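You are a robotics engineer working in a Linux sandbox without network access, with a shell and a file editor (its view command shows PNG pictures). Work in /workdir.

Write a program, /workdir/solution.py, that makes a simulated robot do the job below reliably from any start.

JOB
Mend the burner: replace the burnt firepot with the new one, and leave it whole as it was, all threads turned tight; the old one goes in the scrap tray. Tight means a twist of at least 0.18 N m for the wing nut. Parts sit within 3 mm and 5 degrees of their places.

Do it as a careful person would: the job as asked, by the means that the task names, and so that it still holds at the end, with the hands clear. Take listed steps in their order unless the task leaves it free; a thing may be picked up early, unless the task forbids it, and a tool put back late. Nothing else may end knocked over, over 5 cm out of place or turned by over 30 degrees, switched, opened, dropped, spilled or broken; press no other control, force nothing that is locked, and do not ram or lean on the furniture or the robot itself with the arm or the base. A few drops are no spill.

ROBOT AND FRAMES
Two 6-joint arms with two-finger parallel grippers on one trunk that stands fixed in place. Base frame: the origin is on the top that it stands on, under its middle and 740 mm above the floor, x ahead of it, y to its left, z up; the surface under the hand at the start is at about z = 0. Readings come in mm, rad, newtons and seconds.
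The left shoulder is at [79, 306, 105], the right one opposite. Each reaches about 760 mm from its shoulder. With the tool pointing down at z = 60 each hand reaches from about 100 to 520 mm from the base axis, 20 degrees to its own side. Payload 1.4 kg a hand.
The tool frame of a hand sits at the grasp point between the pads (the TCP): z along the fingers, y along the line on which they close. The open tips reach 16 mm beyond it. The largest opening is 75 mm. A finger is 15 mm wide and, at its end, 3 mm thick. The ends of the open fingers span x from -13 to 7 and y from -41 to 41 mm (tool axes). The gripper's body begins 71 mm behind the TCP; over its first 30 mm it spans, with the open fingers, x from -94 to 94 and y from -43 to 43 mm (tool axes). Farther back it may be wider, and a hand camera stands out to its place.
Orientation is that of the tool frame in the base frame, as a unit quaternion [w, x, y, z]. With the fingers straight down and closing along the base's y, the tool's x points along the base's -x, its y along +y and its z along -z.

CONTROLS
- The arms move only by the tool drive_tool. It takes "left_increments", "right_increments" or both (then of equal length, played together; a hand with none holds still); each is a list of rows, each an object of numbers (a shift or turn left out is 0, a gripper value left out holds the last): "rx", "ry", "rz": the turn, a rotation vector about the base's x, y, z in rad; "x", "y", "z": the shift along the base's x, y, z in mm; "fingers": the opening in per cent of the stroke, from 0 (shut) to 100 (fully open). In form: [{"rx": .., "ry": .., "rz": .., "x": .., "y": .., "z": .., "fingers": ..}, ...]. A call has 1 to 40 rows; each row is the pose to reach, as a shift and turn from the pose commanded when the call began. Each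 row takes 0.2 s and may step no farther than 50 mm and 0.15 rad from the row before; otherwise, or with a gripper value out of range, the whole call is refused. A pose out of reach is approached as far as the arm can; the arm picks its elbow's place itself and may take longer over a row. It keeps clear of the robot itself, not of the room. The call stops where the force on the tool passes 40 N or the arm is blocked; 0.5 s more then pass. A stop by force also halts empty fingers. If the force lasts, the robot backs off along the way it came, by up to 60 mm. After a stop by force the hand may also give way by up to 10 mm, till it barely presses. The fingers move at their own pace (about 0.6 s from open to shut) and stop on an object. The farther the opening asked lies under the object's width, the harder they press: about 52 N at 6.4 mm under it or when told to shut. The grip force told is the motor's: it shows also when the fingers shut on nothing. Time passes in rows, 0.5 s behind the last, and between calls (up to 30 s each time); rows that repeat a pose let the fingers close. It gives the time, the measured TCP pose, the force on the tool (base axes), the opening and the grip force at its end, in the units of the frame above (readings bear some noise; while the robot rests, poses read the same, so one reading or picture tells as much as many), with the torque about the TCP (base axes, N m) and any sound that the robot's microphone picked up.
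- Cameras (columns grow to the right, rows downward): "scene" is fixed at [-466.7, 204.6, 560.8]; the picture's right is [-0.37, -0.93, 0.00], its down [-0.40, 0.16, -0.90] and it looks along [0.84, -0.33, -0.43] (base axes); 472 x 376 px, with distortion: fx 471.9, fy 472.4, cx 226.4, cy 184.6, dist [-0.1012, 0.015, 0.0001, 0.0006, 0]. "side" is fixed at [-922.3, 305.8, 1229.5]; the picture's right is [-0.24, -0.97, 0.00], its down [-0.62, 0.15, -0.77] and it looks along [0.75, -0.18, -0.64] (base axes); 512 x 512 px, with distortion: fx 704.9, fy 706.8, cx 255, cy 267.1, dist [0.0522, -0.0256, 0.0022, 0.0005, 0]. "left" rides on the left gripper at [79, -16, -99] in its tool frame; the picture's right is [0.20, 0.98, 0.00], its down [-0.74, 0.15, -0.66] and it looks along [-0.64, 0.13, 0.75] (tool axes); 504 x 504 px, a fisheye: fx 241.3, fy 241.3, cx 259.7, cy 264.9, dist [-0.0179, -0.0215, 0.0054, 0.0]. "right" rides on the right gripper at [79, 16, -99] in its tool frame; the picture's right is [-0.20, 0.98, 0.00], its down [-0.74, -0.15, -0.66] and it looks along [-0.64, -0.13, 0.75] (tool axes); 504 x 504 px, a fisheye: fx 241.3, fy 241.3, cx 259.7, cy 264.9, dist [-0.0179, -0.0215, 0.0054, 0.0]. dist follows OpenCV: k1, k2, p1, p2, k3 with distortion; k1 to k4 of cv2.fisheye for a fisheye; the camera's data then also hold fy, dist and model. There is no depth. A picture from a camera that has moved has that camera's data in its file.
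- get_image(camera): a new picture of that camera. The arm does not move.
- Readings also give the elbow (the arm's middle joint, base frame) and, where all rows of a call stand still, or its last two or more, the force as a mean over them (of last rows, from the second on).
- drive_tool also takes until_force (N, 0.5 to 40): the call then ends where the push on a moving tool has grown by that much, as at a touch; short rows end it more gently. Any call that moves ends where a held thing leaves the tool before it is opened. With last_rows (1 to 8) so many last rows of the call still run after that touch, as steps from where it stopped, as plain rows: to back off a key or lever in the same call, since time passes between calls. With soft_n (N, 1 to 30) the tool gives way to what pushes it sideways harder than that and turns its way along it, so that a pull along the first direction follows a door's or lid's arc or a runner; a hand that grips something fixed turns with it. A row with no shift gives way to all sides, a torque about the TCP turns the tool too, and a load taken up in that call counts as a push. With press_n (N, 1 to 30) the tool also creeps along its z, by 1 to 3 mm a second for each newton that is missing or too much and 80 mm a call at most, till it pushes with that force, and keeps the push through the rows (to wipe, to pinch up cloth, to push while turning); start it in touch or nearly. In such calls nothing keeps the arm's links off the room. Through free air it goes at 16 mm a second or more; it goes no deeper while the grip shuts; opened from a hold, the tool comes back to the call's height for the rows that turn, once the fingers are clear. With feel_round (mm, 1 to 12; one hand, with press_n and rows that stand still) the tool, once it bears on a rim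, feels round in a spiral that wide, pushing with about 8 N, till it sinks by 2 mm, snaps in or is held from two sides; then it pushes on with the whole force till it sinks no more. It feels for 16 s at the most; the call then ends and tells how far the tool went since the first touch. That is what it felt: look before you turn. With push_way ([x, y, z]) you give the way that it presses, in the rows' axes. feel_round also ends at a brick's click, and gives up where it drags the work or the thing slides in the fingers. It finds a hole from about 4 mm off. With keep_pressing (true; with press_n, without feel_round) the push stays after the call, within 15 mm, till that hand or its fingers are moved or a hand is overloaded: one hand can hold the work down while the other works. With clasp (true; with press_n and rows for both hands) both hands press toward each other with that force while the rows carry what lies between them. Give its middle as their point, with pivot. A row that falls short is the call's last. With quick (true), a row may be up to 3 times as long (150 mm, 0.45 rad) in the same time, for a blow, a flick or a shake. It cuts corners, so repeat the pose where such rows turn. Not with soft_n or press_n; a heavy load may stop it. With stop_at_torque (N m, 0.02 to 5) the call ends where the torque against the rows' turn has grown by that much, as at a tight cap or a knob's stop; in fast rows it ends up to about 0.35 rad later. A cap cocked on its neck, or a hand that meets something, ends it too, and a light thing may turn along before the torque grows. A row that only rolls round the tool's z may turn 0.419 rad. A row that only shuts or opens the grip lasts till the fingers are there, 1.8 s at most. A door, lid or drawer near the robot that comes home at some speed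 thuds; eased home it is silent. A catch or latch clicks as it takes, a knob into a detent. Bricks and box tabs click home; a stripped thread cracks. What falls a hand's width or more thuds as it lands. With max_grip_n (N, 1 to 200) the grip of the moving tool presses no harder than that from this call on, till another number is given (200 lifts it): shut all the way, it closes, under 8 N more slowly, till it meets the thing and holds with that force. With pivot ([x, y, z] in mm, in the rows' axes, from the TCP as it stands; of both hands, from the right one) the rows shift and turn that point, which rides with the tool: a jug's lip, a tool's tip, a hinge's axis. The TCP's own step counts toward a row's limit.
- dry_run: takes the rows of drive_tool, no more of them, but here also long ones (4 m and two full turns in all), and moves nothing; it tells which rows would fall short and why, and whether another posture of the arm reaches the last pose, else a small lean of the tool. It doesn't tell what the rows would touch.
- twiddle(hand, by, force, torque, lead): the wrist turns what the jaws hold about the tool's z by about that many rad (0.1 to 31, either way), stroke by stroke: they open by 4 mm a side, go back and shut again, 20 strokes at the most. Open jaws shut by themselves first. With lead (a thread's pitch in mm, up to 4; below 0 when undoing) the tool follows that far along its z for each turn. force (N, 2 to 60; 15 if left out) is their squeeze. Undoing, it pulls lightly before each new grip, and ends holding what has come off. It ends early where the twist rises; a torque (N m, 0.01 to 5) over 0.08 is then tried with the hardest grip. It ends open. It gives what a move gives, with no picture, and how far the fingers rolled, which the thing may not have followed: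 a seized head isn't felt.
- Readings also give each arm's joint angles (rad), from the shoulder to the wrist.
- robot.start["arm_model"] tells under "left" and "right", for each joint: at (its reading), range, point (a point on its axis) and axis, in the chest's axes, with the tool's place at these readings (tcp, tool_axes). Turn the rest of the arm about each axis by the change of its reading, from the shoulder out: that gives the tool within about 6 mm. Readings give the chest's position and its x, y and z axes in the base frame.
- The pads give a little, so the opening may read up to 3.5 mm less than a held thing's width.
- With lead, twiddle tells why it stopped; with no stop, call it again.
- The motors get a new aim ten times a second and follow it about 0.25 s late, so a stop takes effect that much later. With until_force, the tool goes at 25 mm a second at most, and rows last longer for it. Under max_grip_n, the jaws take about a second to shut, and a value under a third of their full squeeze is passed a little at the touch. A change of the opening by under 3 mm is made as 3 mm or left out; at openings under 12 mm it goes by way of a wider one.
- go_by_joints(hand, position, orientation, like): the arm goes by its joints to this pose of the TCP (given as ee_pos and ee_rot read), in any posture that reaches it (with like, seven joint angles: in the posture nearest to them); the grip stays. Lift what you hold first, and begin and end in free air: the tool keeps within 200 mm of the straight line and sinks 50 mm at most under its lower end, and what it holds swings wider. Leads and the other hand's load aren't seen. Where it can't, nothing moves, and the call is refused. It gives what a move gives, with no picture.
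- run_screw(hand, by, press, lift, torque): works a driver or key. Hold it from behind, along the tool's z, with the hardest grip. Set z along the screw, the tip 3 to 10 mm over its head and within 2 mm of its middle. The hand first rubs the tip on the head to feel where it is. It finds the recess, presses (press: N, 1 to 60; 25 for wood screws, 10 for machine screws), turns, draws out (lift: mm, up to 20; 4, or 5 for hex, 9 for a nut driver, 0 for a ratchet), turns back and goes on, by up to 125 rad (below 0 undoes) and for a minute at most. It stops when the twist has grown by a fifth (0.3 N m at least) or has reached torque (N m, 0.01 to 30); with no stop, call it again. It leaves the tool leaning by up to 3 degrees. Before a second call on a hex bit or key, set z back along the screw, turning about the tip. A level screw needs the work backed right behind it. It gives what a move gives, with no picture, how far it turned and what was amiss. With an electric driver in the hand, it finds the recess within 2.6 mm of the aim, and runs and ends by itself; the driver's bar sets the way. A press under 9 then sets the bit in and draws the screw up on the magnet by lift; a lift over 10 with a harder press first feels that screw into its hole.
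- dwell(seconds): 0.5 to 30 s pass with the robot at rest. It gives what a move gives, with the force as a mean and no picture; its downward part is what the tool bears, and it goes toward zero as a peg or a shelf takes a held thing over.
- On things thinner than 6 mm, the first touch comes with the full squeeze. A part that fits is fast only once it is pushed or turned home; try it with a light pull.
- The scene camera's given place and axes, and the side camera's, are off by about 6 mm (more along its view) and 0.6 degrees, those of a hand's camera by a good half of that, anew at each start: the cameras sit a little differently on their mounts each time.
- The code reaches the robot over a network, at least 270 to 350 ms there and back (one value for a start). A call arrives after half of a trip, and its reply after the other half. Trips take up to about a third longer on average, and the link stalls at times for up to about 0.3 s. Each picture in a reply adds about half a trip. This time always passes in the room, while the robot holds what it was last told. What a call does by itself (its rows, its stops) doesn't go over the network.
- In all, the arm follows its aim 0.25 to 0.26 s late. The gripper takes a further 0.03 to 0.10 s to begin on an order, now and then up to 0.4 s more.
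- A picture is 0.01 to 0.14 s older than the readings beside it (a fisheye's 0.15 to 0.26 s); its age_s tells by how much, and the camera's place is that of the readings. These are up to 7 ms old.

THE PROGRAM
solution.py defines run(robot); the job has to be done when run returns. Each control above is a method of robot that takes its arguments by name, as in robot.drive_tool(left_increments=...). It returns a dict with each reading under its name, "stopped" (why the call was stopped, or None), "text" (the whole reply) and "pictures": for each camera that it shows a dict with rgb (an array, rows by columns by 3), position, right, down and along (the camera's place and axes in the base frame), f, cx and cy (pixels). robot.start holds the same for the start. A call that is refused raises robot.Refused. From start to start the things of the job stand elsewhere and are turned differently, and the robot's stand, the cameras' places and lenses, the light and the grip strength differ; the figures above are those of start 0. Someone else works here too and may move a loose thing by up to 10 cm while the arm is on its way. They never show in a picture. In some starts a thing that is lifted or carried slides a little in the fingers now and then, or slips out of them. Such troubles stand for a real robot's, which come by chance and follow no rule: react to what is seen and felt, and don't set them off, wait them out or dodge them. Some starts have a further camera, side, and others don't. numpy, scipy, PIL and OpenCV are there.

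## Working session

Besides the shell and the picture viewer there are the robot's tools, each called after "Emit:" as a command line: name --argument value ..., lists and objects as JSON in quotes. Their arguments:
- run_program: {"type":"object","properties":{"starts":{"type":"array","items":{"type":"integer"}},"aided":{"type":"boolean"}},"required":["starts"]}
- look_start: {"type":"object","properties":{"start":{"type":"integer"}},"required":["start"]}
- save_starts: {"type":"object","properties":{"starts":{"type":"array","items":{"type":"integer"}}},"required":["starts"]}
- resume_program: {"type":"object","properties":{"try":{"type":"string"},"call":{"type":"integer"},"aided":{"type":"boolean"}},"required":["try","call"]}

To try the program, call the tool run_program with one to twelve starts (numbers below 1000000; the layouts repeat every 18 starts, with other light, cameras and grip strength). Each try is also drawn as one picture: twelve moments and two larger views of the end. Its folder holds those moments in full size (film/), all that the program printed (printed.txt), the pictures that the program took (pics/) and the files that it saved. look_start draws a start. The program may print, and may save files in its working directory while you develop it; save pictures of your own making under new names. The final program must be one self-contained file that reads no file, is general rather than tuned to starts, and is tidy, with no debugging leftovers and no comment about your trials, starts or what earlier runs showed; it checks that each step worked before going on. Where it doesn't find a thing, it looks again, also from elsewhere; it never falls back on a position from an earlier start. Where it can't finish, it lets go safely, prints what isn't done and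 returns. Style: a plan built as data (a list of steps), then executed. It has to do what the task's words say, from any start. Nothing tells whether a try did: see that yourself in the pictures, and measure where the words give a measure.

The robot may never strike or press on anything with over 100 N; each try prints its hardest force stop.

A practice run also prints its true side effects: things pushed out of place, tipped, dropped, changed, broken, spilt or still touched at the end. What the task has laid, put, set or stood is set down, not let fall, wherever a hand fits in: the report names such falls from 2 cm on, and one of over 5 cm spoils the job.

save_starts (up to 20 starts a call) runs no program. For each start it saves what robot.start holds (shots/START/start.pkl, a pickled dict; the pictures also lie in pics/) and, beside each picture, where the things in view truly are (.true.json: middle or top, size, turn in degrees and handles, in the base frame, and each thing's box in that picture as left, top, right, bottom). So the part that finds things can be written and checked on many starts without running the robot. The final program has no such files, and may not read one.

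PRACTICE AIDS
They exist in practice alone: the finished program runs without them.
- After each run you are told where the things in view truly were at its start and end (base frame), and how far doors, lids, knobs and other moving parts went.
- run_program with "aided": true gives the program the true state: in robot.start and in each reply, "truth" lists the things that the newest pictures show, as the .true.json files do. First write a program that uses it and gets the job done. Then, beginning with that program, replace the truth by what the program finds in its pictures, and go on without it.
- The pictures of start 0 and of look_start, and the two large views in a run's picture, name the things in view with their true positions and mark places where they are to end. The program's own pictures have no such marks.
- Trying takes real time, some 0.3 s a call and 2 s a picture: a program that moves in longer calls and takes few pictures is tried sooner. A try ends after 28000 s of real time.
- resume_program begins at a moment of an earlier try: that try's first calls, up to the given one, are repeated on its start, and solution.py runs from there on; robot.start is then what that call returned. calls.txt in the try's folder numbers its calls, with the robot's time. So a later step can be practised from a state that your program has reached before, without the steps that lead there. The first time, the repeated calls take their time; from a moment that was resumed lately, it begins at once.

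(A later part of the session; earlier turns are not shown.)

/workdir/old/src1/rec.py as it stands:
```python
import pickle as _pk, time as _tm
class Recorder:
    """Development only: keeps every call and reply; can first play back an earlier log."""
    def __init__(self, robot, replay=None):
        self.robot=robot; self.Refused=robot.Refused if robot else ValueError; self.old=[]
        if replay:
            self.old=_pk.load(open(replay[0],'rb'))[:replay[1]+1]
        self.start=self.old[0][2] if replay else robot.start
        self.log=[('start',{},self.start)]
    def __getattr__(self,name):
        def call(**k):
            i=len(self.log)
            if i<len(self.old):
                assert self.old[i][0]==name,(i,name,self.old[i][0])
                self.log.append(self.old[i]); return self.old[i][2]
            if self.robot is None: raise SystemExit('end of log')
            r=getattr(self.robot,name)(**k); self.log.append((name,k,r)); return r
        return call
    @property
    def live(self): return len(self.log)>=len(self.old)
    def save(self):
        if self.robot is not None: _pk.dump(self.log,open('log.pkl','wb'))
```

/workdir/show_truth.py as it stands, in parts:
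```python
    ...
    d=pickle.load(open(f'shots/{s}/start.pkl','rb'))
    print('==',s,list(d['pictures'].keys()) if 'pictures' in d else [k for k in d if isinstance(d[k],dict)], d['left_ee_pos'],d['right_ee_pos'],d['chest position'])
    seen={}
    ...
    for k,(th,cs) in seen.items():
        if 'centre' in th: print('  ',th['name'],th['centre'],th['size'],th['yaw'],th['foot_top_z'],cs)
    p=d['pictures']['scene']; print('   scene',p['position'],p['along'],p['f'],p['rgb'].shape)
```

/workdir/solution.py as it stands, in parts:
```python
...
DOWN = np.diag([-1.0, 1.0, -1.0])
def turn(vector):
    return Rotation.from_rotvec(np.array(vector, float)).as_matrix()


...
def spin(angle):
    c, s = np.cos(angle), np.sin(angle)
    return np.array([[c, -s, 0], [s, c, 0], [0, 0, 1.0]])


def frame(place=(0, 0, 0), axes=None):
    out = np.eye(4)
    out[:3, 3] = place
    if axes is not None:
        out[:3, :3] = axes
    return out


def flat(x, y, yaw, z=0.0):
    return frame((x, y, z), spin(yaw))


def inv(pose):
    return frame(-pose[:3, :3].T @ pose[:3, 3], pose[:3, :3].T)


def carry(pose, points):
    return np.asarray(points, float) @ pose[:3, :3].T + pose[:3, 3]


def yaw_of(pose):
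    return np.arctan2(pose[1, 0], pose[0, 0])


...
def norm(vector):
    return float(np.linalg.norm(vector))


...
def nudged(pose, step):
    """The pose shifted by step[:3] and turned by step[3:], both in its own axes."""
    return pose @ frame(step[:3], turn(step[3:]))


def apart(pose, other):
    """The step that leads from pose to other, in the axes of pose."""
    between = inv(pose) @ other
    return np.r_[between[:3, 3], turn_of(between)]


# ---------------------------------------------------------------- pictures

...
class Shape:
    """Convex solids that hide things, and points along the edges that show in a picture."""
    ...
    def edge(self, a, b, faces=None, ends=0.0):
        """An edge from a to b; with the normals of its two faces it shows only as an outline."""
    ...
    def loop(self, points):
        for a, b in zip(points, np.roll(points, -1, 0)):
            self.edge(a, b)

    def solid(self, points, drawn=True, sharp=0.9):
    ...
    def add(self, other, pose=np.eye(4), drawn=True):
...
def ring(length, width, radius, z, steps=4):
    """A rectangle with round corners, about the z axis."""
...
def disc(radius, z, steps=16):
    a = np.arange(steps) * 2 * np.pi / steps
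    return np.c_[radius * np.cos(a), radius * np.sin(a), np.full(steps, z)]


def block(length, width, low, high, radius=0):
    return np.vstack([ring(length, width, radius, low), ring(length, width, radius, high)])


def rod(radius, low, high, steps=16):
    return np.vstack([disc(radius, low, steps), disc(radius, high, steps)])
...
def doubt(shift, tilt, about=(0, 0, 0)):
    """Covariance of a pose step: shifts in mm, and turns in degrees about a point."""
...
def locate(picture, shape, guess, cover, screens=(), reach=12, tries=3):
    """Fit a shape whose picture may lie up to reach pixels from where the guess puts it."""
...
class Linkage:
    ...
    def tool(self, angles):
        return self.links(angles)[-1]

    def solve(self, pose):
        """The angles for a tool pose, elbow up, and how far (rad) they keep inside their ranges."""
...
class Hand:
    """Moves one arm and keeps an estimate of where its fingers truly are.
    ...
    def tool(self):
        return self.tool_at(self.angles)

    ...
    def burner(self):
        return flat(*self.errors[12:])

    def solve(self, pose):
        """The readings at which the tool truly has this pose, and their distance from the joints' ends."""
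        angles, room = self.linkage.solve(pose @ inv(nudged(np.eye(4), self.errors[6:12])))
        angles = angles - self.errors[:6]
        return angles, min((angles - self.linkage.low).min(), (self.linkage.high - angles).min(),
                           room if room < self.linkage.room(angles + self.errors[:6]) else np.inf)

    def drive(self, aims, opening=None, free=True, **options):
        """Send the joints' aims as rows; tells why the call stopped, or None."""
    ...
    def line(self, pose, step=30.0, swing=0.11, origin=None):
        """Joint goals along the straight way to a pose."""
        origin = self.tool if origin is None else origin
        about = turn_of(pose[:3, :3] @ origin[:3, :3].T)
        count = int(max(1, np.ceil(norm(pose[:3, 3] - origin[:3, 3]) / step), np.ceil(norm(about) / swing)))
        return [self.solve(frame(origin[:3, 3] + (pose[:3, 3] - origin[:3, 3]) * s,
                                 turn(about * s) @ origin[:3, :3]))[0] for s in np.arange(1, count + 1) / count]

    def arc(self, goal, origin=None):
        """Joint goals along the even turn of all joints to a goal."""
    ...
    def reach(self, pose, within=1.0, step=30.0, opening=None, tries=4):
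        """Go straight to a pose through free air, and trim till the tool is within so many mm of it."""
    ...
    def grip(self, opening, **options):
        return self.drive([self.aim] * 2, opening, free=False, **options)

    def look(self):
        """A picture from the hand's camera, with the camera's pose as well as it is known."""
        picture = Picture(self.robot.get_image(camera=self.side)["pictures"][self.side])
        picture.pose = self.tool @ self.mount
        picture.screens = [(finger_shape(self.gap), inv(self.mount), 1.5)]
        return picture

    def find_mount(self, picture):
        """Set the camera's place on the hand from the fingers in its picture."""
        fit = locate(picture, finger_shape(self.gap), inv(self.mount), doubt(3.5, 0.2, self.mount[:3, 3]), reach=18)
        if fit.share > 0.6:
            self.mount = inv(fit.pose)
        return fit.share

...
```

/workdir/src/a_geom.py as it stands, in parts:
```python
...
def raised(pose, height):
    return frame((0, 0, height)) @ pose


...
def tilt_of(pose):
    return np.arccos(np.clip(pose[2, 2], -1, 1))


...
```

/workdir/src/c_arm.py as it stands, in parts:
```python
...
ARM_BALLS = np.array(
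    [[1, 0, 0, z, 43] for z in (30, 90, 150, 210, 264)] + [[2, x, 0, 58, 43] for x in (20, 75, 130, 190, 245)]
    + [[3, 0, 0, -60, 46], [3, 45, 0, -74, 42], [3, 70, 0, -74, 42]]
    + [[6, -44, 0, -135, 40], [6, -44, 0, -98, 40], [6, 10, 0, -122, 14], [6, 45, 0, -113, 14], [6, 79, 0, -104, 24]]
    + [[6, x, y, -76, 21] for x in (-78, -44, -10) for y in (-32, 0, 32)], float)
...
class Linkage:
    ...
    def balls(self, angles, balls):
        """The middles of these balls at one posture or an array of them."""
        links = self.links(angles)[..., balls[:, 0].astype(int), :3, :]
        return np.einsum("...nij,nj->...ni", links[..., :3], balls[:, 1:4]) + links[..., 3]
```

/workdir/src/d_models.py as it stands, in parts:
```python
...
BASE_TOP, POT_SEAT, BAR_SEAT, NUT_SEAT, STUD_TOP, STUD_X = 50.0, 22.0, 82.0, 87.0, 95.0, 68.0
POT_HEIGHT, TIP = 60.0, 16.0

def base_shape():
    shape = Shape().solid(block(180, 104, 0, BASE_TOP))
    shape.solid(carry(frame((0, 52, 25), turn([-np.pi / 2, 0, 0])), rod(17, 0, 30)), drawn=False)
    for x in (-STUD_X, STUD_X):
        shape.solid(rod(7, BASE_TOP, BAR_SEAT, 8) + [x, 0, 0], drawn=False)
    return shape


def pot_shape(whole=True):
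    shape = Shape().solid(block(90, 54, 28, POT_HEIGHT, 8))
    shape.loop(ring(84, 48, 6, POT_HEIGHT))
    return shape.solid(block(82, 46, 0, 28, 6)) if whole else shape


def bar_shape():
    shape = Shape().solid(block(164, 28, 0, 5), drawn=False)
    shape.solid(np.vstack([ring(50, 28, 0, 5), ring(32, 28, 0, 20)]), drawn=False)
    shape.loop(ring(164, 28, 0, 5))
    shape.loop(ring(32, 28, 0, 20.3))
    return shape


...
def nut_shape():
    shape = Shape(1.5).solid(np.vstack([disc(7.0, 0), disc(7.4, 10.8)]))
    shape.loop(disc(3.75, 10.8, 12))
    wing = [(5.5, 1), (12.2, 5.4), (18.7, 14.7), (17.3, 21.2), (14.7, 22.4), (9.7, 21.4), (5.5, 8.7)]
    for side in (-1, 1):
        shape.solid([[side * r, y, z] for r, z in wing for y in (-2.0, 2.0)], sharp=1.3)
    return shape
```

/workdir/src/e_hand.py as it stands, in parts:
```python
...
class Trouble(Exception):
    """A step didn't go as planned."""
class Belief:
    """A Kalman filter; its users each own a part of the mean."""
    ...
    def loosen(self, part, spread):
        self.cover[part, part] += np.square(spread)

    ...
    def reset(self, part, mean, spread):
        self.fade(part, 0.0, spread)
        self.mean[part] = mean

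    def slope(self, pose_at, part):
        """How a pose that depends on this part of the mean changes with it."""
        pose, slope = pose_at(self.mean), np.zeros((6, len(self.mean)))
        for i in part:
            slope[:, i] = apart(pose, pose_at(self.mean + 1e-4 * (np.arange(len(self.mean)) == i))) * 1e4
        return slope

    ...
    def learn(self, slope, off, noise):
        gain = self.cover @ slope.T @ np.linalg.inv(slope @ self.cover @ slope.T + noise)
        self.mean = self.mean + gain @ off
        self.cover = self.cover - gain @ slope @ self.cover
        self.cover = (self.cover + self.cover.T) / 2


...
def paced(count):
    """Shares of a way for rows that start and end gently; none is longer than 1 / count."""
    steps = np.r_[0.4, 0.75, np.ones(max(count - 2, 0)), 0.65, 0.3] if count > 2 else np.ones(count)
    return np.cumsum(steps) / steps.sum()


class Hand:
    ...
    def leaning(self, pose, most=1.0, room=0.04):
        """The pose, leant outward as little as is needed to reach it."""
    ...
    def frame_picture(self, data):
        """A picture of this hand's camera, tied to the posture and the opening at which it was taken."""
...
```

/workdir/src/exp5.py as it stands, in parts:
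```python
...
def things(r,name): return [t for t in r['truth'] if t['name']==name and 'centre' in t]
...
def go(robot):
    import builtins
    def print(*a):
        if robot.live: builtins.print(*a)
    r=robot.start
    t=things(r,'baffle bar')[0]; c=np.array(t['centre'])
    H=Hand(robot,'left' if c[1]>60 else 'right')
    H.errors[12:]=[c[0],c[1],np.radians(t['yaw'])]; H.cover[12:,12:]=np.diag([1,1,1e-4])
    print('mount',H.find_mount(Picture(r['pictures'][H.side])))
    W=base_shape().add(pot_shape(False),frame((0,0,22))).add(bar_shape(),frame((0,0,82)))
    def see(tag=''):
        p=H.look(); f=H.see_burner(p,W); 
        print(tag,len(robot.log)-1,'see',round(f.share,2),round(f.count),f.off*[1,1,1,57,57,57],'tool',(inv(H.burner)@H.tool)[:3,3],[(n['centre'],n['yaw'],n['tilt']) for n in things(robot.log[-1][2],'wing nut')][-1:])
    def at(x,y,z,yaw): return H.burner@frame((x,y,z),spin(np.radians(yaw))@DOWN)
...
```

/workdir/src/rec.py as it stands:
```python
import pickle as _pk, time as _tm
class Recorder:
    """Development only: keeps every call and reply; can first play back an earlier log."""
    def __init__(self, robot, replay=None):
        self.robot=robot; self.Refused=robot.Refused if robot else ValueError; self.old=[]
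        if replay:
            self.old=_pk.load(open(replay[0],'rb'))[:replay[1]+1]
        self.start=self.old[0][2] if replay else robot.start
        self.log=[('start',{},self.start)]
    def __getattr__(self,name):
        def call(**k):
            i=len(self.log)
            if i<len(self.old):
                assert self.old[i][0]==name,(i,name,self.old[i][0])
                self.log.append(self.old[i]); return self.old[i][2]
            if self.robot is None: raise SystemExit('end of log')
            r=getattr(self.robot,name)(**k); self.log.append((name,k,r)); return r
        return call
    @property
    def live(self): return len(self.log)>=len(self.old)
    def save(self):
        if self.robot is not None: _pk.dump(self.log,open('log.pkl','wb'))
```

View /workdir/pics/z.png

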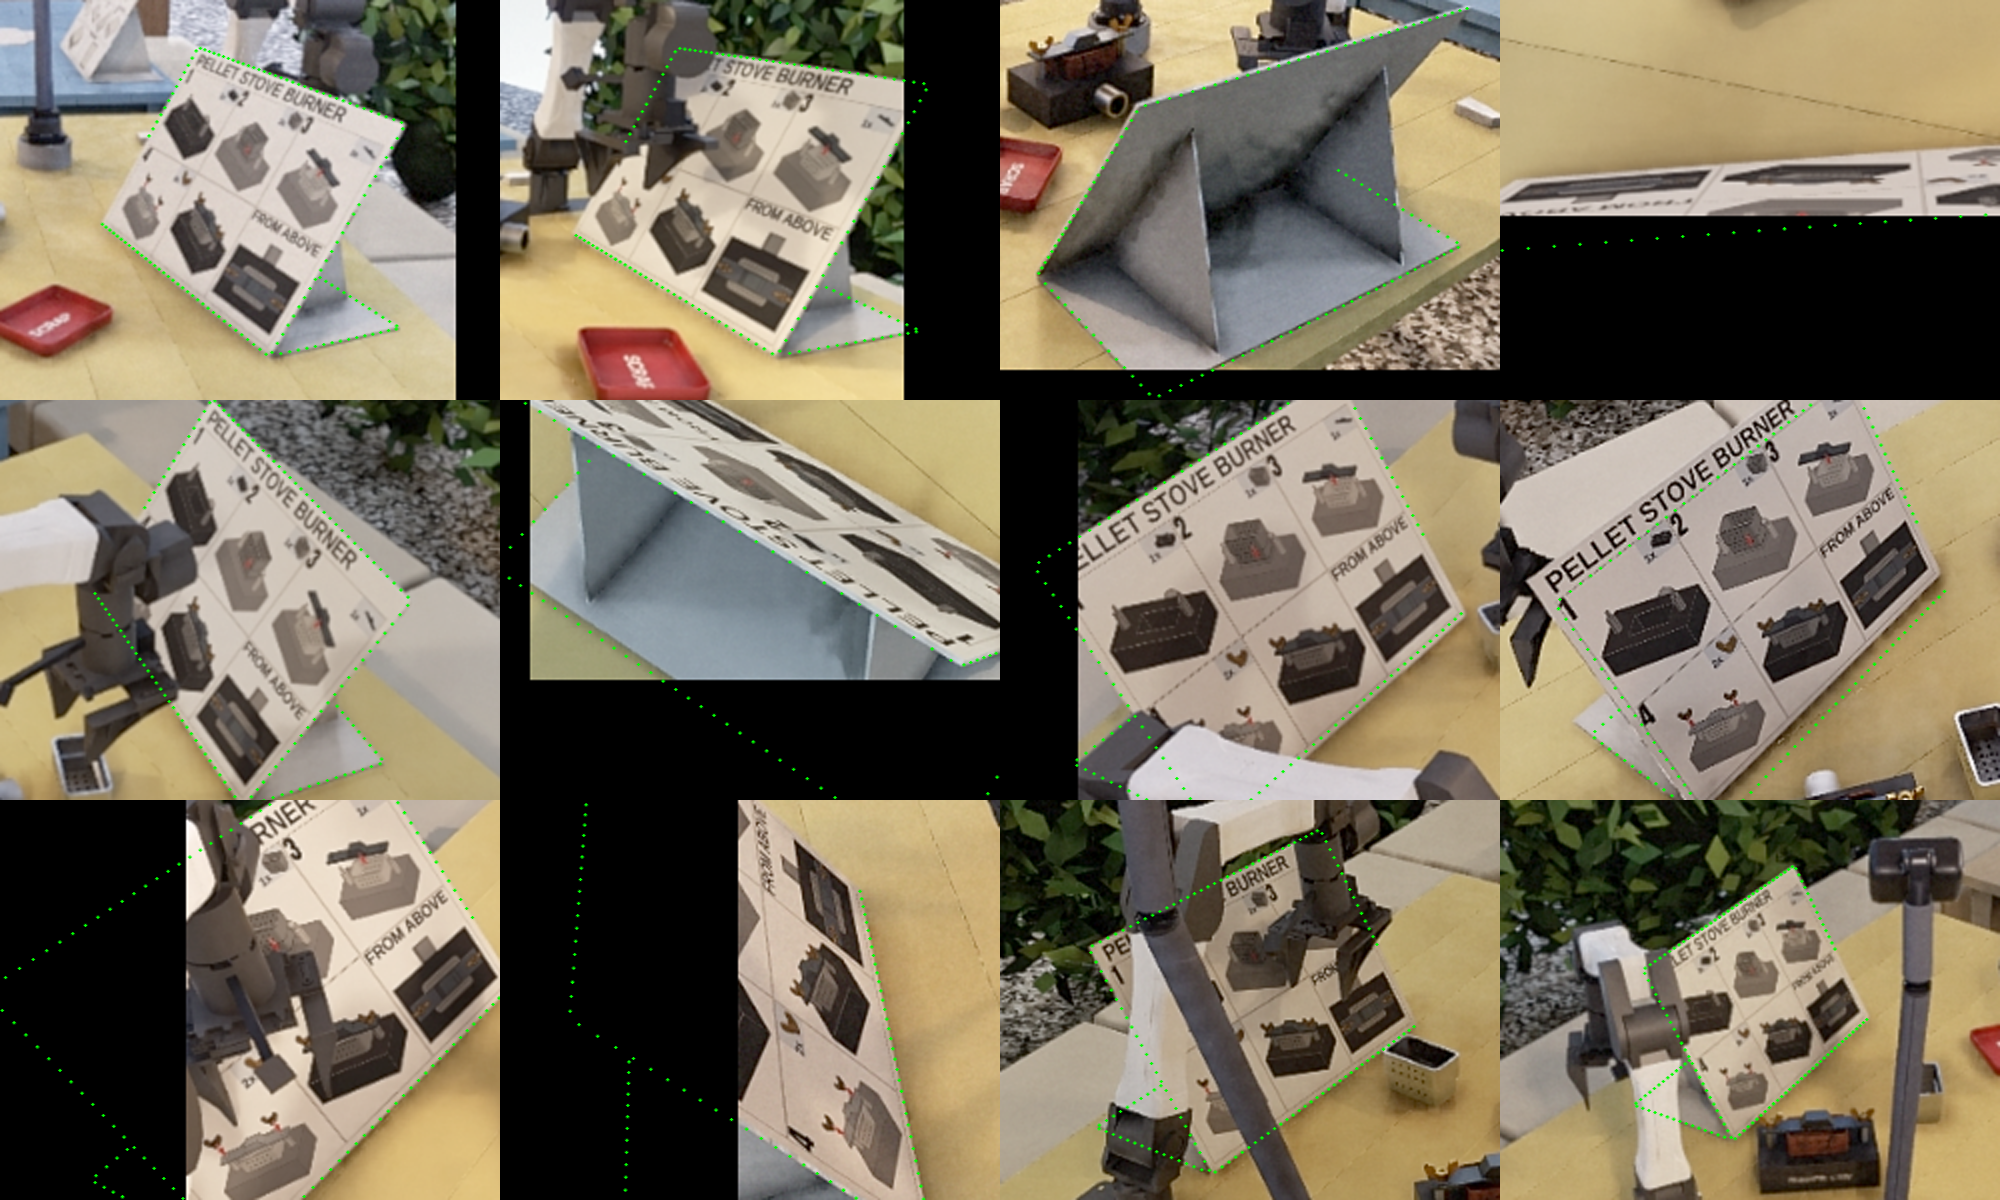

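```bash
cd /workdir && cat >> src/d_models.py <<'EOF'


def tray_shape():
    shape = Shape(4.0).solid(block(124, 94, 0, 4, 8), drawn=False)
    shape.loop(ring(130, 100, 10, 22))
    return shape


def leaflet_shape():
    """A card that leans back over its foot and two ribs."""
    shape = Shape(12.0).solid(block(420, 193, 0, 2), drawn=False)
    card = np.array([[-210, -96.5, 1], [210, -96.5, 1], [210, 46, 264], [-210, 46, 264]])
    shape.solid(np.vstack([card, card + [0, 2.5, -1]]), drawn=False)
    shape.solid([[x, y, z] for x in (-128, 128) for y, z in ((-90, 2), (80, 2), (5, 183))], drawn=False)
    shape.loop(card)
    foot = ring(420, 193, 0, 2)
    for a, b in ((3, 0), (0, 1), (1, 2)):
        shape.edge(foot[a], foot[b])
    return shape


def stand_shape():
    """The mast between the arms, and the arms' feet."""
    shape = Shape().solid(rod(52, 0, 125, 8), drawn=False)
    shape.solid(np.vstack([disc(26, 100, 8), disc(26, 650, 8) - [185, 0, 0]]), drawn=False)
    for y in (-300, 300):
        shape.solid(block(90, 210, 0, 6) + [60, y, 0], drawn=False)
        shape.solid(rod(48, 0, 100, 8) + [60, y, 0], drawn=False)
    return shape
EOF
cat > src/f_room.py <<'EOF'
# ---------------------------------------------------------------- the things and the room between them

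def hold(height, yaw, lean):
    """The tool's pose in a thing's frame when its pads meet at this height of the thing."""
    return frame((0, 0, height), spin(yaw) @ DOWN @ turn([0, lean, 0])) @ frame((0, 0, -PAD))


class Thing:
    """Something that stands on the table, or is carried by a holder: a hand or another thing."""

    def __init__(self, name, shape, belief, holder=None, offset=np.eye(4), margin=0.0):
        self.name, self.shape, self.belief, self.margin = name, shape, belief, margin
        self.part = belief.add([1.0, 1.0, 0.01])
        self.holder, self.offset = holder, offset
        self.found = False
        corners = np.vstack(shape.corners)
        self.low, self.high = corners.min(0), corners.max(0)
        sides = [np.linspace(a, b, int((b - a) / 24) + 2) for a, b in zip(self.low + 2, self.high - 2)]
        self.points = np.array(list(itertools.product(*sides)))

    def pose_at(self, mean):
        return (self.holder.pose_at(mean) if self.holder else flat(*mean[self.part])) @ self.offset

    @property
    def pose(self):
        return self.pose_at(self.belief.mean)

    @property
    def known(self):
        return self.holder.known if isinstance(self.holder, Thing) else self.found or self.holder is not None

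    def stands(self, pose, spread=(3, 3, 0.05)):
        """Note that it now stands on the table at about this pose."""
        self.holder, self.offset, self.found = None, np.eye(4), True
        self.belief.reset(self.part, [pose[0, 3], pose[1, 3], yaw_of(pose)], spread)

    def load(self, offset):
        """Balls that cover it in the tool's frame."""
        return np.c_[carry(offset, self.points), np.full(len(self.points), 3.0)]

    def distance(self, points):
        """About how far these points lie from it."""
        local = carry(inv(self.pose), points).astype(np.float32)
        outside = np.linalg.norm(np.maximum(np.maximum(self.low - local, local - self.high), 0), axis=-1)
        close = outside < 110
        inner = [(local[close] @ planes[:, :3].T + planes[:, 3]).max(-1) for planes in self.shape.solids]
        outside[close] = np.where(outside[close] > 0, np.maximum(np.min(inner, 0), outside[close]), np.min(inner, 0))
        return outside - self.margin


def high_posture(swing, roll=0.0, shoulder=-0.1):
    """The hand well above all things, leaning outward."""
    return np.array([swing, shoulder, -0.55 - shoulder, -0.08, 0.0, roll])


class Room:
    """Finds ways for the arms past the things and past each other."""

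    def __init__(self, hands, things):
        self.hands, self.things = hands, things
        self.random = np.random.default_rng(0)

    def other(self, hand):
        return self.hands[hand is self.hands[0]]

    def rest(self, hand):
        return high_posture(0.15 * np.sign(hand.linkage.foot[1, 3]), shoulder=-0.35)

    def clearance(self, hand, angles, opening=None, load=None, near=None, parked=True):
        """The least gap at each posture. With near, fingers and load may touch the table and these things."""
        middles, radii = hand.balls(angles, opening, load)
        arm = np.arange(len(radii)) < len(ARM_BALLS)
        gaps = np.where(arm | (near is None), middles[..., 2] - radii, np.inf)
        for thing in self.things:
            if thing.known and not isinstance(thing.holder, Hand):
                chosen = (arm if near and thing in near else np.ones_like(arm)) & (np.arange(len(arm)) > 1)
                gaps[..., chosen] = np.minimum(gaps[..., chosen], thing.distance(middles[..., chosen, :]) - radii[chosen])
        other = self.other(hand)
        theirs, sizes = other.balls(self.rest(other) if parked else other.angles)
        far = np.linalg.norm(middles[..., None, :] - theirs[1:len(ARM_BALLS) + 16:2], axis=-1)
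        gaps = np.minimum(gaps, (far - sizes[1:len(ARM_BALLS) + 16:2]).min(-1) - radii - 25)
        own = np.linalg.norm(middles[..., 13:, None, :] - middles[..., None, :4, :], axis=-1) - radii[:4]
        return np.minimum(gaps.min(-1), (own.min(-1) - radii[13:]).min(-1))

    def effort(self, hand, poses, opening, load=None, near=()):
        """How awkward it is to work at these tool poses; infinite where one is out of reach or blocked."""
        postures, room = [], np.inf
        for pose in poses:
            angles, left = hand.solve(pose)
            if left < 0.015:
                return np.inf
            postures.append(angles)
            room = min(room, left)
        gap = self.clearance(hand, np.array(postures), opening, load, near).min()
        return np.inf if gap < -8 else 25 * max(0.1 - room, 0) + (max(22 - gap, 0) / 9) ** 2

    def way(self, hand, goal, parked=True):
        """Postures from here to the goal, joined by even turns of the joints, and the least gap on the way."""
        origin = hand.angles
        load = hand.load.load(hand.load.offset) if hand.load else None
        shares = np.linspace(0, 1, 17)[1:, None]

        def judge(vias):
            ends = np.concatenate([np.tile(origin, (len(vias), 1, 1)), vias, np.tile(goal, (len(vias), 1, 1))], 1)
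            steps = np.diff(ends, axis=1)
            postures = ends[:, :-1, None] + steps[:, :, None] * shares
            gaps = self.clearance(hand, postures, load=load, parked=parked)
            lengths = np.linalg.norm(steps * [350, 350, 300, 220, 150, 80], axis=-1)
            costs = (lengths * (1 + (np.maximum(28 - gaps, 0) / 9) ** 3).mean(-1)).sum(-1)
            best = costs.argmin()
            return vias[best], costs[best], gaps[best].min()

        def lifted(angles, height):
            return hand.solve(hand.leaning(raised(hand.pose_at(hand.belief.mean, angles), height)))[0]

        direct = np.linspace(origin, goal, 4)[1:3]
        seeds = [direct] + [[lifted(origin, a), lifted(goal, b)] for a, b in itertools.product((15, 50, 120), repeat=2)]
        seeds += [[high_posture(q[0], q[5], shoulder) for q in (origin, goal)] for shoulder in (-0.1, -0.5)]
        limits = hand.linkage.low + 0.04, hand.linkage.high - 0.04
        vias, cost, gap = judge(np.clip(seeds, *limits))
        for spread in (0.3, 0.2, 0.2, 0.1, 0.1, 0.05):
            if gap > 20 or cost < 1.15 * norm((goal - origin) * [350, 350, 300, 220, 150, 80]):
                break
            tries = vias + self.random.normal(0, spread, (40, 2, 6)) * self.random.random((40, 2, 1)) * [1, 1, 1, 1, 0.6, 2]
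            tries[0] = vias
            vias, cost, gap = judge(np.clip(tries, *limits))
        return ([] if np.abs(vias - direct).max() < 0.03 else list(vias)) + [goal], gap

    def travel(self, hand, goal, opening=None, parked=True):
        """Move a hand to a posture, after the other one has gone to its rest."""
        other = self.other(hand)
        if parked and np.abs(other.angles - self.rest(other)).max() > 0.08:
            self.travel(other, self.rest(other), parked=False)
        if opening is not None and abs(opening - hand.opening) > 1:
            hand.grip(opening)
        postures, gap = self.way(hand, goal, parked)
        ends = self.clearance(hand, np.array([hand.angles, goal]), parked=parked,
                              load=hand.load.load(hand.load.offset) if hand.load else None)
        if gap < min(0, ends.min()) - 6:
            raise Trouble("there is no free way for the %s arm" % hand.side)
        pace = (26.0, 0.14) if hand.load else (42.0, 0.25)
        goals = [g for a, b in zip([hand.angles] + postures, postures) for g in hand.arc(a, b, *pace)]
        stopped = hand.drive(goals, quick=hand.load is None)
        if stopped:
            raise Trouble("the %s arm was stopped: %s" % (hand.side, stopped))
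EOF
sed -i 's/^POT_HEIGHT, TIP = 60.0, 16.0/POT_HEIGHT, TIP, PAD, PITCH = 60.0, 16.0, 10.0, 1.0/' src/d_models.py
cat > src/exp7.py <<'EOF'
np.set_printoptions(precision=1,suppress=True,linewidth=170)
def tr(r,name): return [t for t in r.get('truth',[]) if t['name']==name and 'centre' in t]
def run(robot):
    robot=Recorder(robot,REPLAY)
    try: Exp(robot).go()
    except Trouble as e: print('TROUBLE',e)
    finally: robot.save()
class Exp:
    def __init__(s,robot):
        s.robot=robot; s.belief=B=Belief(); s.hands=[Hand(robot,k,B) for k in ('left','right')]; s.lines=[]
        s.burner=Thing('burner base',base_shape(),B)
        s.old=Thing('burnt firepot',pot_shape(),B,s.burner,frame((0,0,22)))
        s.bar=Thing('baffle bar',bar_shape(),B,s.burner,frame((0,0,82)))
        s.nuts=[Thing('wing nut',nut_shape(),B,s.burner,frame((x,0,87))) for x in (-68,68)]
        s.new=Thing('new firepot',pot_shape(),B); s.tray=Thing('scrap tray',tray_shape(),B); s.leaf=Thing('leaflet',leaflet_shape(),B,margin=10)
        s.stand=Thing('stand',stand_shape(),B); s.stand.stands(np.eye(4))
        s.shard=Thing('white tile shard',Shape().solid(block(63,33,0,17)),B)
        s.things=[s.burner,s.old,s.bar,*s.nuts,s.new,s.tray,s.leaf,s.stand,s.shard]
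        s.room=Room(s.hands,s.things)
        for t,k in ((s.old,(40,54,45)),(s.new,(40,54,45)),(s.bar,(10,28,20)),(s.nuts[0],(8.3,14,18)),(s.nuts[1],(8.3,14,18))): t.gz,t.width,t.rise=k
        for t in (s.burner,s.new,s.tray,s.leaf,s.shard): s.truly(t,robot.start)
    def note(s,*a):
        open('notes.txt','a').write(' '.join(map(str,(len(s.robot.log)-1,s.robot.log[-1][2].get('t'))+a))+'\n')
    def true_pose(s,t,r=None):
        r=r or s.robot.log[-1][2]; c=tr(r,t.name)
        if not c: return None
        c=min(c,key=lambda k:norm(np.array(k['centre'])-t.pose[:3,3]))
        T=flat(c['centre'][0],c['centre'][1],np.radians(c['yaw']),c['foot_top_z'][0])
        return T@frame((0,-15,0)) if t is s.burner else T
    def truly(s,t,r=None):
        T=s.true_pose(t,r)
        if T is not None and (not t.found or norm(T[:2,3]-t.pose[:2,3])>12): s.note('placed by truth',t.name,T[:3,3]); t.stands(T,(2,2,.03))
    def tell(s,t):
        c=tr(s.robot.log[-1][2],t.name); c=min(c,key=lambda k:norm(np.array(k['centre'])-t.pose[:3,3])) if c else {}
        return t.name,c.get('centre'),c.get('yaw'),c.get('tilt'),c.get('foot_top_z'),'est',t.pose[:3,3],round(np.degrees(yaw_of(t.pose)),1)
    def observe(s,p,t):
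        B=s.belief; shape=Shape().add(t.shape); cam=p.pose_at(B.mean)
        screens=[(p.fingers,inv(p.hand.mount),1.5)]
        for k in s.things:
            if k.holder is t and k in (s.old,s.new): shape.add(pot_shape(False),k.offset)
            elif k.holder is t and k is s.bar: shape.add(k.shape,k.offset)
            elif k is not t and k.known and k not in (s.stand,s.shard): screens.append((k.shape,inv(cam)@k.pose,1.0))
        view=lambda m: inv(p.pose_at(m))@t.pose_at(m)
        B.loosen(t.part,[.2,.2,.002])
        guess=view(B.mean); slope=B.slope(view,np.r_[p.part,t.part]); cover=slope@B.cover@slope.T; sp=np.sqrt(np.diag(cover))
        mid=(0,0,t.high[2]*.7); loose=4*cover+doubt(1.5,.6,mid)
        fits=[locate(p,shape,nudged(guess,[0,0,0,0,0,y]),loose,screens,reach=int(np.clip(6+4*sp[:3].max(),8,70))) for y in ([0] if sp[5]<.03 else np.radians([0,-4,4,-8,8,-12,12]))]
        f=max(fits,key=lambda f:f.merit); off=apart(guess,f.pose); ok=f.share>.45 and f.count>(50 if t is s.burner else 15)
        if ok: B.learn(slope,off,4*f.cover+doubt(.1,.05,mid))
        s.note('see',t.name,ok,round(f.share,2),round(f.count),off*[1,1,1,57,57,57]); return ok
    def sight(s,h,t):
        p=h.look()
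        if t is not s.burner and t.holder is None: s.truly(t)
        if t is s.burner: s.truly(t)
        s.observe(p,t if t.holder is None else t.holder)
        if h.load: s.note('held',*s.tell(h.load))
    def state(s,h,tag):
        T=inv(s.burner.pose)@h.tool
        s.note(tag,h.reply['stopped'],T[:3,3],round(np.degrees(yaw_of(T@frame(axes=DOWN))),1),'F',h.force,'Tz',h.torque[2],'gap',h.gap,[l for l in h.reply['text'].split('\n') if 'sound' in l or 'hear' in l or 'microph' in l])
    def grasps(s,t,most): return [(abs(l)*3,hold(t.gz,y,l)) for y in (0,np.pi) for l in np.radians([0,8,-8,16,-16,24,-24,35,-35,45,-45,55,-55]) if abs(l)<=most]
    def opening(s,t): return min(75,t.width+26)
    def near(s,t): return [t]+([s.burner]+[k for k in s.things if k.holder is s.burner] if t.holder is s.burner else [])
    def pick_effort(s,h,t,g): return s.room.effort(h,[t.pose@g,raised(t.pose@g,t.rise)],s.opening(t),near=s.near(t))
    def put_effort(s,h,t,g,T,near): return s.room.effort(h,[T@g,raised(T@g,t.rise)],s.opening(t),t.load(inv(g)),near=[t]+near)
    def above(s,h,pose,up): return h.solve(h.leaning(raised(pose,up)))[0]
    def pick(s,h,t,g):
        for k in range(3):
            s.room.travel(h,s.above(h,t.pose@g,t.rise+25),s.opening(t)); was=t.pose; s.sight(h,t)
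            if norm(was[:3,3]-t.pose[:3,3])<10: break
        h.reach(raised(t.pose@g,t.rise),2); s.sight(h,t)
        h.reach(t.pose@g,1,15); s.sight(h,t); h.reach(t.pose@g,1); h.grip(0); s.state(h,'shut')
        t.offset=inv(h.tool)@t.pose; t.offset[1,3]=0; t.holder=h; h.load=t
        h.drive(h.line(raised(h.tool,t.rise),10),free=False); s.state(h,'lifted'); h.look(); s.note(*s.tell(t))
        h.drive(h.line(h.leaning(raised(h.tool,25)),15))
    def put(s,h,t,target,support,stops=(8,)):
        goal=lambda: target()@inv(t.offset)
        s.room.travel(h,s.above(h,goal(),t.rise+25))
        s.sight(h,support) if support else h.look()
        for z in stops:
            h.reach(raised(goal(),z),.7,15)
            if support: s.sight(h,support); h.reach(raised(goal(),z),.7)
        s.state(h,'over')
        for z in sorted({stops[-1]-8,0,-3},reverse=True):
            h.drive(h.line(raised(goal(),z),5),free=False); s.state(h,'down %d'%z)
            if h.tool[2,3]-goal()[2,3]-z>6: break
        h.look(); s.note('set',*s.tell(t))
        if h.tool[2,3]-goal()[2,3]>4: raise Trouble('stuck')
        h.drive(h.line(raised(h.tool,.3)),free=False)
        T=t.pose; h.grip(s.opening(t)); h.load=None
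        if support: t.holder=support; t.offset=inv(support.pose)@target()
        else: t.stands(T,(1.5,1.5,.1))
        h.reach(raised(h.tool,t.rise),3,15); h.look(); s.note('left',*s.tell(t))
        h.reach(h.leaning(raised(h.tool,25)),5); s.sight(h,t)
    def spots(s,t,h):
        c=s.burner.pose[:3,3]; g=np.array([[x,y,10] for x in range(150,560,25) for y in range(-500,501,25)],float)
        d=np.min([k.distance(g) for k in s.things if k.known and k.holder is None and k is not t],0)
        g=g[d>norm(t.high[:2])+45]; g=g[np.argsort(np.linalg.norm(g-c,axis=1)+.5*np.linalg.norm(g-h.linkage.foot[:3,3],axis=1))]
        return [flat(x,y,a) for x,y,_ in g[:25] for a in np.radians(np.arange(0,360,45))]
    def park(s,h,t):
        g=inv(t.offset); opts=[(s.put_effort(h,t,g,T,[])+i*.01+abs(h.solve(T@g)[0][5]-h.angles[5])*.3,i,T) for i,T in enumerate(s.spots(t,h))]
        e,_,T=min(opts); s.note('park',e,T[:3,3]); s.put(h,t,lambda:T,None); s.tour(h,t)
    def tour(s,h,t):
        for roll,d,z in ((-1.6,0,90),(1.6,20,110),(0,40,70)):
            for lean in (0,.15,.3):
                P=t.pose; b=np.arctan2(*(P[:3,3]-h.linkage.foot[:3,3])[1::-1])
                G=frame((P[0,3],P[1,3],t.high[2]+z),spin(b+roll)@DOWN)@frame((-d,0,0)); G=h.leaning(G)
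            if s.room.effort(h,[G],75)<5: s.room.travel(h,h.solve(G)[0],75); s.sight(h,t)
    def move(s,t,targets,support,near,stops,most=.45,relay=True):
        opts=[]
        for h in s.hands:
            for c,g in s.grasps(t,most if support is s.burner or t.holder is s.burner else 1):
                e=s.pick_effort(h,t,g)
                if e<np.inf: opts+=[(c+e+s.put_effort(h,t,g,support.pose@T,near)+(h is not s.last),len(opts)+i,h,g,T) for i,T in enumerate(targets)]
        e,_,h,g,T=min(opts) if opts else (np.inf,)*5
        s.note('move',t.name,e)
        if e==np.inf: raise Trouble('needs a relay')
        s.last=h; s.pick(h,t,g); s.put(h,t,lambda:support.pose@T,support,stops)
    def at(s,n,z,yaw,g): return s.burner.pose@flat(n.x,0,yaw,z)@g
    def sweep(s,h,n,g,z0,z1,a,b,count): return [h.solve(s.at(n,z0+(z1-z0)*k,a+(b-a)*k,g))[0] for k in paced(count)]
    def plan_strokes(s,n,hands,grasps):
        opts=[]
        for h in hands:
            b=np.arctan2(*(s.at(n,0,0,np.eye(4))[:3,3]-h.linkage.foot[:3,3])[1::-1])-yaw_of(s.burner.pose)
            for c,g in grasps:
                for d in (0,-.2,.2,-.35,.35):
                    lo=b+d-np.pi/2-yaw_of(g@frame(axes=DOWN))
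                    e=s.room.effort(h,[s.at(n,z,lo+a,g) for a in np.linspace(0,np.pi,9) for z in (87,101)],55,near=s.things[:5])
                    opts.append((e+c+abs(d)+(h is not s.last),len(opts),h,g,lo))
        e,_,h,g,lo=min(opts); s.note('strokes',e,h.side,np.degrees(tilt_of(g@frame(axes=DOWN))),lo); s.last=h
        if e==np.inf: raise Trouble('cannot turn')
        return h,g,lo
    def undo(s,n):
        n.x=n.offset[0,3]; n.grasps=[(abs(l)*12,hold(n.gz,0,l)) for l in np.radians([0,-4,4,-8,8,-12,12,-16,16])]
        h,g,lo=s.plan_strokes(n,s.hands,n.grasps)
        s.room.travel(h,s.above(h,s.at(n,87,lo+np.pi/2,g),60),55); s.sight(h,s.burner)
        s.room.travel(h,s.above(h,s.at(n,87,lo+np.pi,g),45),55); s.sight(h,s.burner)
        h,g,lo=s.plan_strokes(n,[h],n.grasps)
        a=lo+(-lo)%np.pi; z=87.; total=0
        s.room.travel(h,s.above(h,s.at(n,87,a,g),40)); s.sight(h,s.burner); h.reach(s.at(n,z+14,a,g),1.5); s.sight(h,s.burner)
        for k in range(20):
            h.reach(s.at(n,z,a,g),1.2,10,tries=2)
            if k%3==0: s.sight(h,s.burner); h.reach(s.at(n,z,a,g),1.2,10,tries=1); s.note(*s.tell(n))
            d=lo+np.pi-a; total+=d; z1=87+total/2/np.pi
            h.drive(s.sweep(h,n,g,z,z1,a,lo+np.pi,int(d/(.1 if k==0 else .3))+1)+s.sweep(h,n,g,z1,z1+8,lo+np.pi,lo+np.pi,2),0,free=False,wait=1,quick=True); z=z1
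            rise=h.tool[2,3]-s.at(n,z,lo+np.pi,g)[2,3]; s.state(h,'stroke %d %.0f rise %.1f'%(k,np.degrees(total),rise))
            if rise>4.5: break
            h.drive(s.sweep(h,n,g,z+3,z+3,lo+np.pi,lo,9)+s.sweep(h,n,g,z+3,z,lo,lo,1),55,wait=1,quick=True); a=lo
        n.total=total; n.holder=h; n.offset=inv(g); h.load=n
        h.drive(h.line(h.leaning(raised(h.tool,25)),10)); h.look(); s.note(*s.tell(n)); s.park(h,n)
    def screw(s,n,limit):
        h,g,lo=s.plan_strokes(n,[s.last],n.grasps); hi=lo+np.pi
        gs=[g,frame(axes=spin(np.pi))@g]; k=int(np.argmin([s.pick_effort(h,n,x) for x in gs])); s.pick(h,n,gs[k])
        if k: n.offset=n.offset@frame(axes=spin(np.pi))
        g1=inv(n.offset); s.note('offset',apart(g,g1)*[1,1,1,57,57,57])
        s.room.travel(h,s.above(h,s.at(n,95,hi,g1),30)); s.sight(h,s.burner)
        h.reach(s.at(n,103,hi,g1),1); s.sight(h,s.burner); h.reach(s.at(n,98,hi,g1),.6); s.sight(h,s.burner); h.reach(s.at(n,98,hi,g1),.6)
        for z in (95,93,90): h.drive(s.sweep(h,n,g1,z,z,hi,hi,1),free=False); s.state(h,'onto %d'%z); s.note(*s.tell(n))
        h.drive(s.sweep(h,n,g1,90,89.5,hi,lo,22),free=False); s.state(h,'first'); s.note(*s.tell(n))
        h.drive(s.sweep(h,n,g1,93,101,lo,lo,2),free=False); rise=h.tool[2,3]-s.at(n,93,lo,g1)[2,3]; s.state(h,'pull rise %.1f'%rise)
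        if rise>4.5: raise Trouble('not engaged')
        h.load=None; n.holder=s.burner; n.offset=frame((n.x,0,90)); z=93; total=np.pi
        for k in range(1,18):
            h.drive(s.sweep(h,n,g,z+3,z+3,lo,hi,9)+s.sweep(h,n,g,z+3,z,hi,hi,1),55,wait=1,quick=True)
            if k%3==1: s.sight(h,s.burner); s.note(*s.tell(n))
            h.reach(s.at(n,z,hi,g),1.2,10,tries=2); z1=max(87,z-.5)
            if k<10:
                h.drive(s.sweep(h,n,g,z,z1,hi,lo,11),0,free=False,wait=1,quick=True); s.state(h,'stroke %d'%k)
            else:
                h.grip(0); a=hi; done=False
                while a>lo+.01:
                    b=max(lo,a-(np.radians(2) if abs(h.torque[2])>.14 and a<hi else np.radians(10)))
                    h.drive(s.sweep(h,n,g,z1,z1,a,b,2),free=False); a=b; s.state(h,'slow %d %.0f'%(k,np.degrees(hi-a))); 
                    if abs(h.torque[2])>.14: s.note(*s.tell(n))
                    if abs(h.torque[2])>limit or h.reply['stopped']: done=True; break
                if done: break
            z=z1
        h.grip(50); s.state(h,'open'); h.reach(raised(h.tool,20),3); s.sight(h,s.burner); s.note(*s.tell(n)); h.reach(h.leaning(raised(h.tool,20)),5)
        n.offset=frame((n.x,0,87))
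    def go(s):
        R=s.room; s.last=None
        for h in s.hands: s.note('mount',h.find_mount(h.frame_picture(s.robot.start['pictures'][h.side])))
        for h in s.hands: R.travel(h,R.rest(h),parked=False); h.look(); s.note(*s.tell(s.leaf))
        c=s.burner.pose[:3,3]; h=min(s.hands,key=lambda h:norm(h.linkage.foot[:3,3]-c)); b=np.arctan2(*(c-h.linkage.foot[:3,3])[1::-1])
        for roll in (1.9,-1.9): R.travel(h,high_posture(b,roll)); s.sight(h,s.burner)
        for n in s.nuts: s.undo(n)
        e,_,h,g=min((c+s.pick_effort(s.last,s.bar,g),i,s.last,g) for i,(c,g) in enumerate(s.grasps(s.bar,.3)))
        s.pick(h,s.bar,g); s.park(h,s.bar); s.tour(h,s.burner)
        s.move(s.old,[flat(0,0,a,4) for a in np.radians([0,180,20,200,-20,160])],s.tray,[s.tray],(25,8))
        s.tour(s.last,s.tray); s.tour(h,s.burner); s.tour(s.last,s.new)
        mounted=[s.burner,s.new]
        s.move(s.new,[flat(0,0,a,22) for a in (0,np.pi)],s.burner,mounted,(45,34))
        s.move(s.bar,[flat(0,0,a,82) for a in (0,np.pi)],s.burner,mounted,(25,17))
        key=int(abs(s.robot.start['left_ee_pos'][0])*10)%3
        for n,l in zip(s.nuts,[(.3,.6),(.45,1.0),(.25,2.)][key]): s.note('limit',l); s.screw(n,l)
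        R.travel(s.last,R.rest(s.last)); print('done')
EOF
cat > build.sh <<'EOF'
#!/bin/bash
# usage: build.sh exp [replaylog n]
cd /workdir
if [ -n "$2" ]; then R="REPLAY=('/workdir/runs/$2/log.pkl',$3)"; else R="REPLAY=None"; fi
(for f in src/[a-f]_*.py; do cat $f; echo; echo; done; cat src/rec.py; echo "$R"; cat src/$1.py) > solution.py
EOF
chmod +x build.sh; ./build.sh exp7
cat > fake.py <<'EOF'
"""A kinematic stand-in for the robot, to catch plain bugs and check planning without the simulator."""
import pickle,json,sys,time,numpy as np,os
class Fake:
    class Refused(Exception): pass
    def __init__(s,n,G):
        s.G=G; s.start=pickle.load(open(f'/workdir/shots/{n}/start.pkl','rb')); th=[]
        for c in ('scene','side','left','right'):
            for t in json.load(open(f'/workdir/shots/{n}/pics/000_{c}.true.json'))['things']:
                t={k:v for k,v in t.items() if k!='box'}
                if t not in th: th.append(t)
        s.start['truth']=th; s.state={k:v for k,v in s.start.items() if k not in('pictures','truth')}
        s.L={h:G['Linkage'](s.start,h) for h in('left','right')}; s.cmd={h:s.L[h].tool(s.L[h].angles(s.start[h+'_joint angles'])) for h in s.L}
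    def get_image(s,camera): return {'pictures':{camera:s.start['pictures'][camera]}}
    def drive_tool(s,**k):
        G=s.G
        for h in s.L:
            rows=k.get(h+'_increments')
            if not rows: continue
            last=T0=s.cmd[h]; L=s.L[h]; q=L.angles(s.state[h+'_joint angles']); F=G['FRICTION']
            assert 1<=len(rows)<=40
            for w in rows:
                T=G['frame'](T0[:3,3]+[w['x'],w['y'],w['z']],G['turn']([w['rx'],w['ry'],w['rz']])@T0[:3,:3]); d=G['apart'](last,T); m=3 if k.get('quick') else 1
                assert np.linalg.norm(d[:3])<=50*m and np.linalg.norm(d[3:])<=.15*m,d
                a,st=L.solve(T); last=T
                if L.room(a)<-1e-3 or st<-.12: print('out of reach',h,L.room(a),st)
                q=np.clip(q,a-F,a+F)
                if 'fingers' in w: s.state[h+'_finger_gap']=max(w['fingers']*.75,13.5)
            s.cmd[h]=T; s.state[h+'_joint angles']=list(np.insert(q/L.signs+G['JOINT_ZEROS'],2,0)); s.state['t']=round(s.state['t']+len(rows)*.2+.85,1)
        s.state['stopped']=None
        return dict(s.state)
if __name__=='__main__':
    G={}; exec(compile(open('/workdir/solution.py').read(),'solution.py','exec'),G)
    os.makedirs('/tmp/fake',exist_ok=True); os.chdir('/tmp/fake')
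    G['Exp'].observe=lambda *a:True
    for n in map(int,sys.argv[1:]):
        open('notes.txt','w'); t=time.time(); r=Fake(n,G); G['run'](r)
        print(n,r.state['t'],round(time.time()-t),[l.strip()[:70] for l in open('notes.txt') if l.split()[2] in('strokes','move','park')])
EOF
python fake.py 9 1 2>&1 | tail -20
```

```text
TROUBLE not engaged
9 275.4 17 ['8 None strokes 1.0 right 0.0 0.9948005223514151', '13 None strokes 0.0 right 0.0 0.9948005223514151', '22 None park 0.3762170463183674 [ 175. -325.    0.]', '41 None strokes 0.0 right 0.0 0.6465451900491406', '46 None strokes 0.0 right 0.0 0.6465451900491406', '55 None park 0.35614510874423755 [150.   0.   0.]', '85 109.0 park 0.1995855603770176 [ 475. -125.    0.]', '110 None move burnt firepot 0.0', '151 None move new firepot 0.4188790204786391', '177 None move baffle bar 0.0', '204 None strokes 3.0430852367260988 right 0.0 0.9948005223514151']
TROUBLE needs a relay
1 141.1 8 ['8 None strokes 1.0 left 0.0 -1.5372550182837657', '13 None strokes 0.0 left 0.0 -1.5372550182837657', '22 None park 0.07552105120108905 [250. 250.   0.]', '41 None strokes 3.6108412271506847 left 7.999999999999981 -1.547966629', '46 None strokes 3.6108412271506847 left 7.999999999999981 -1.547966629', '55 None park 0.12260246879955866 [200. 175.   0.]', '85 109.0 park 0.10391777278456621 [275. 400.   0.]', '110 None move burnt firepot inf']
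```

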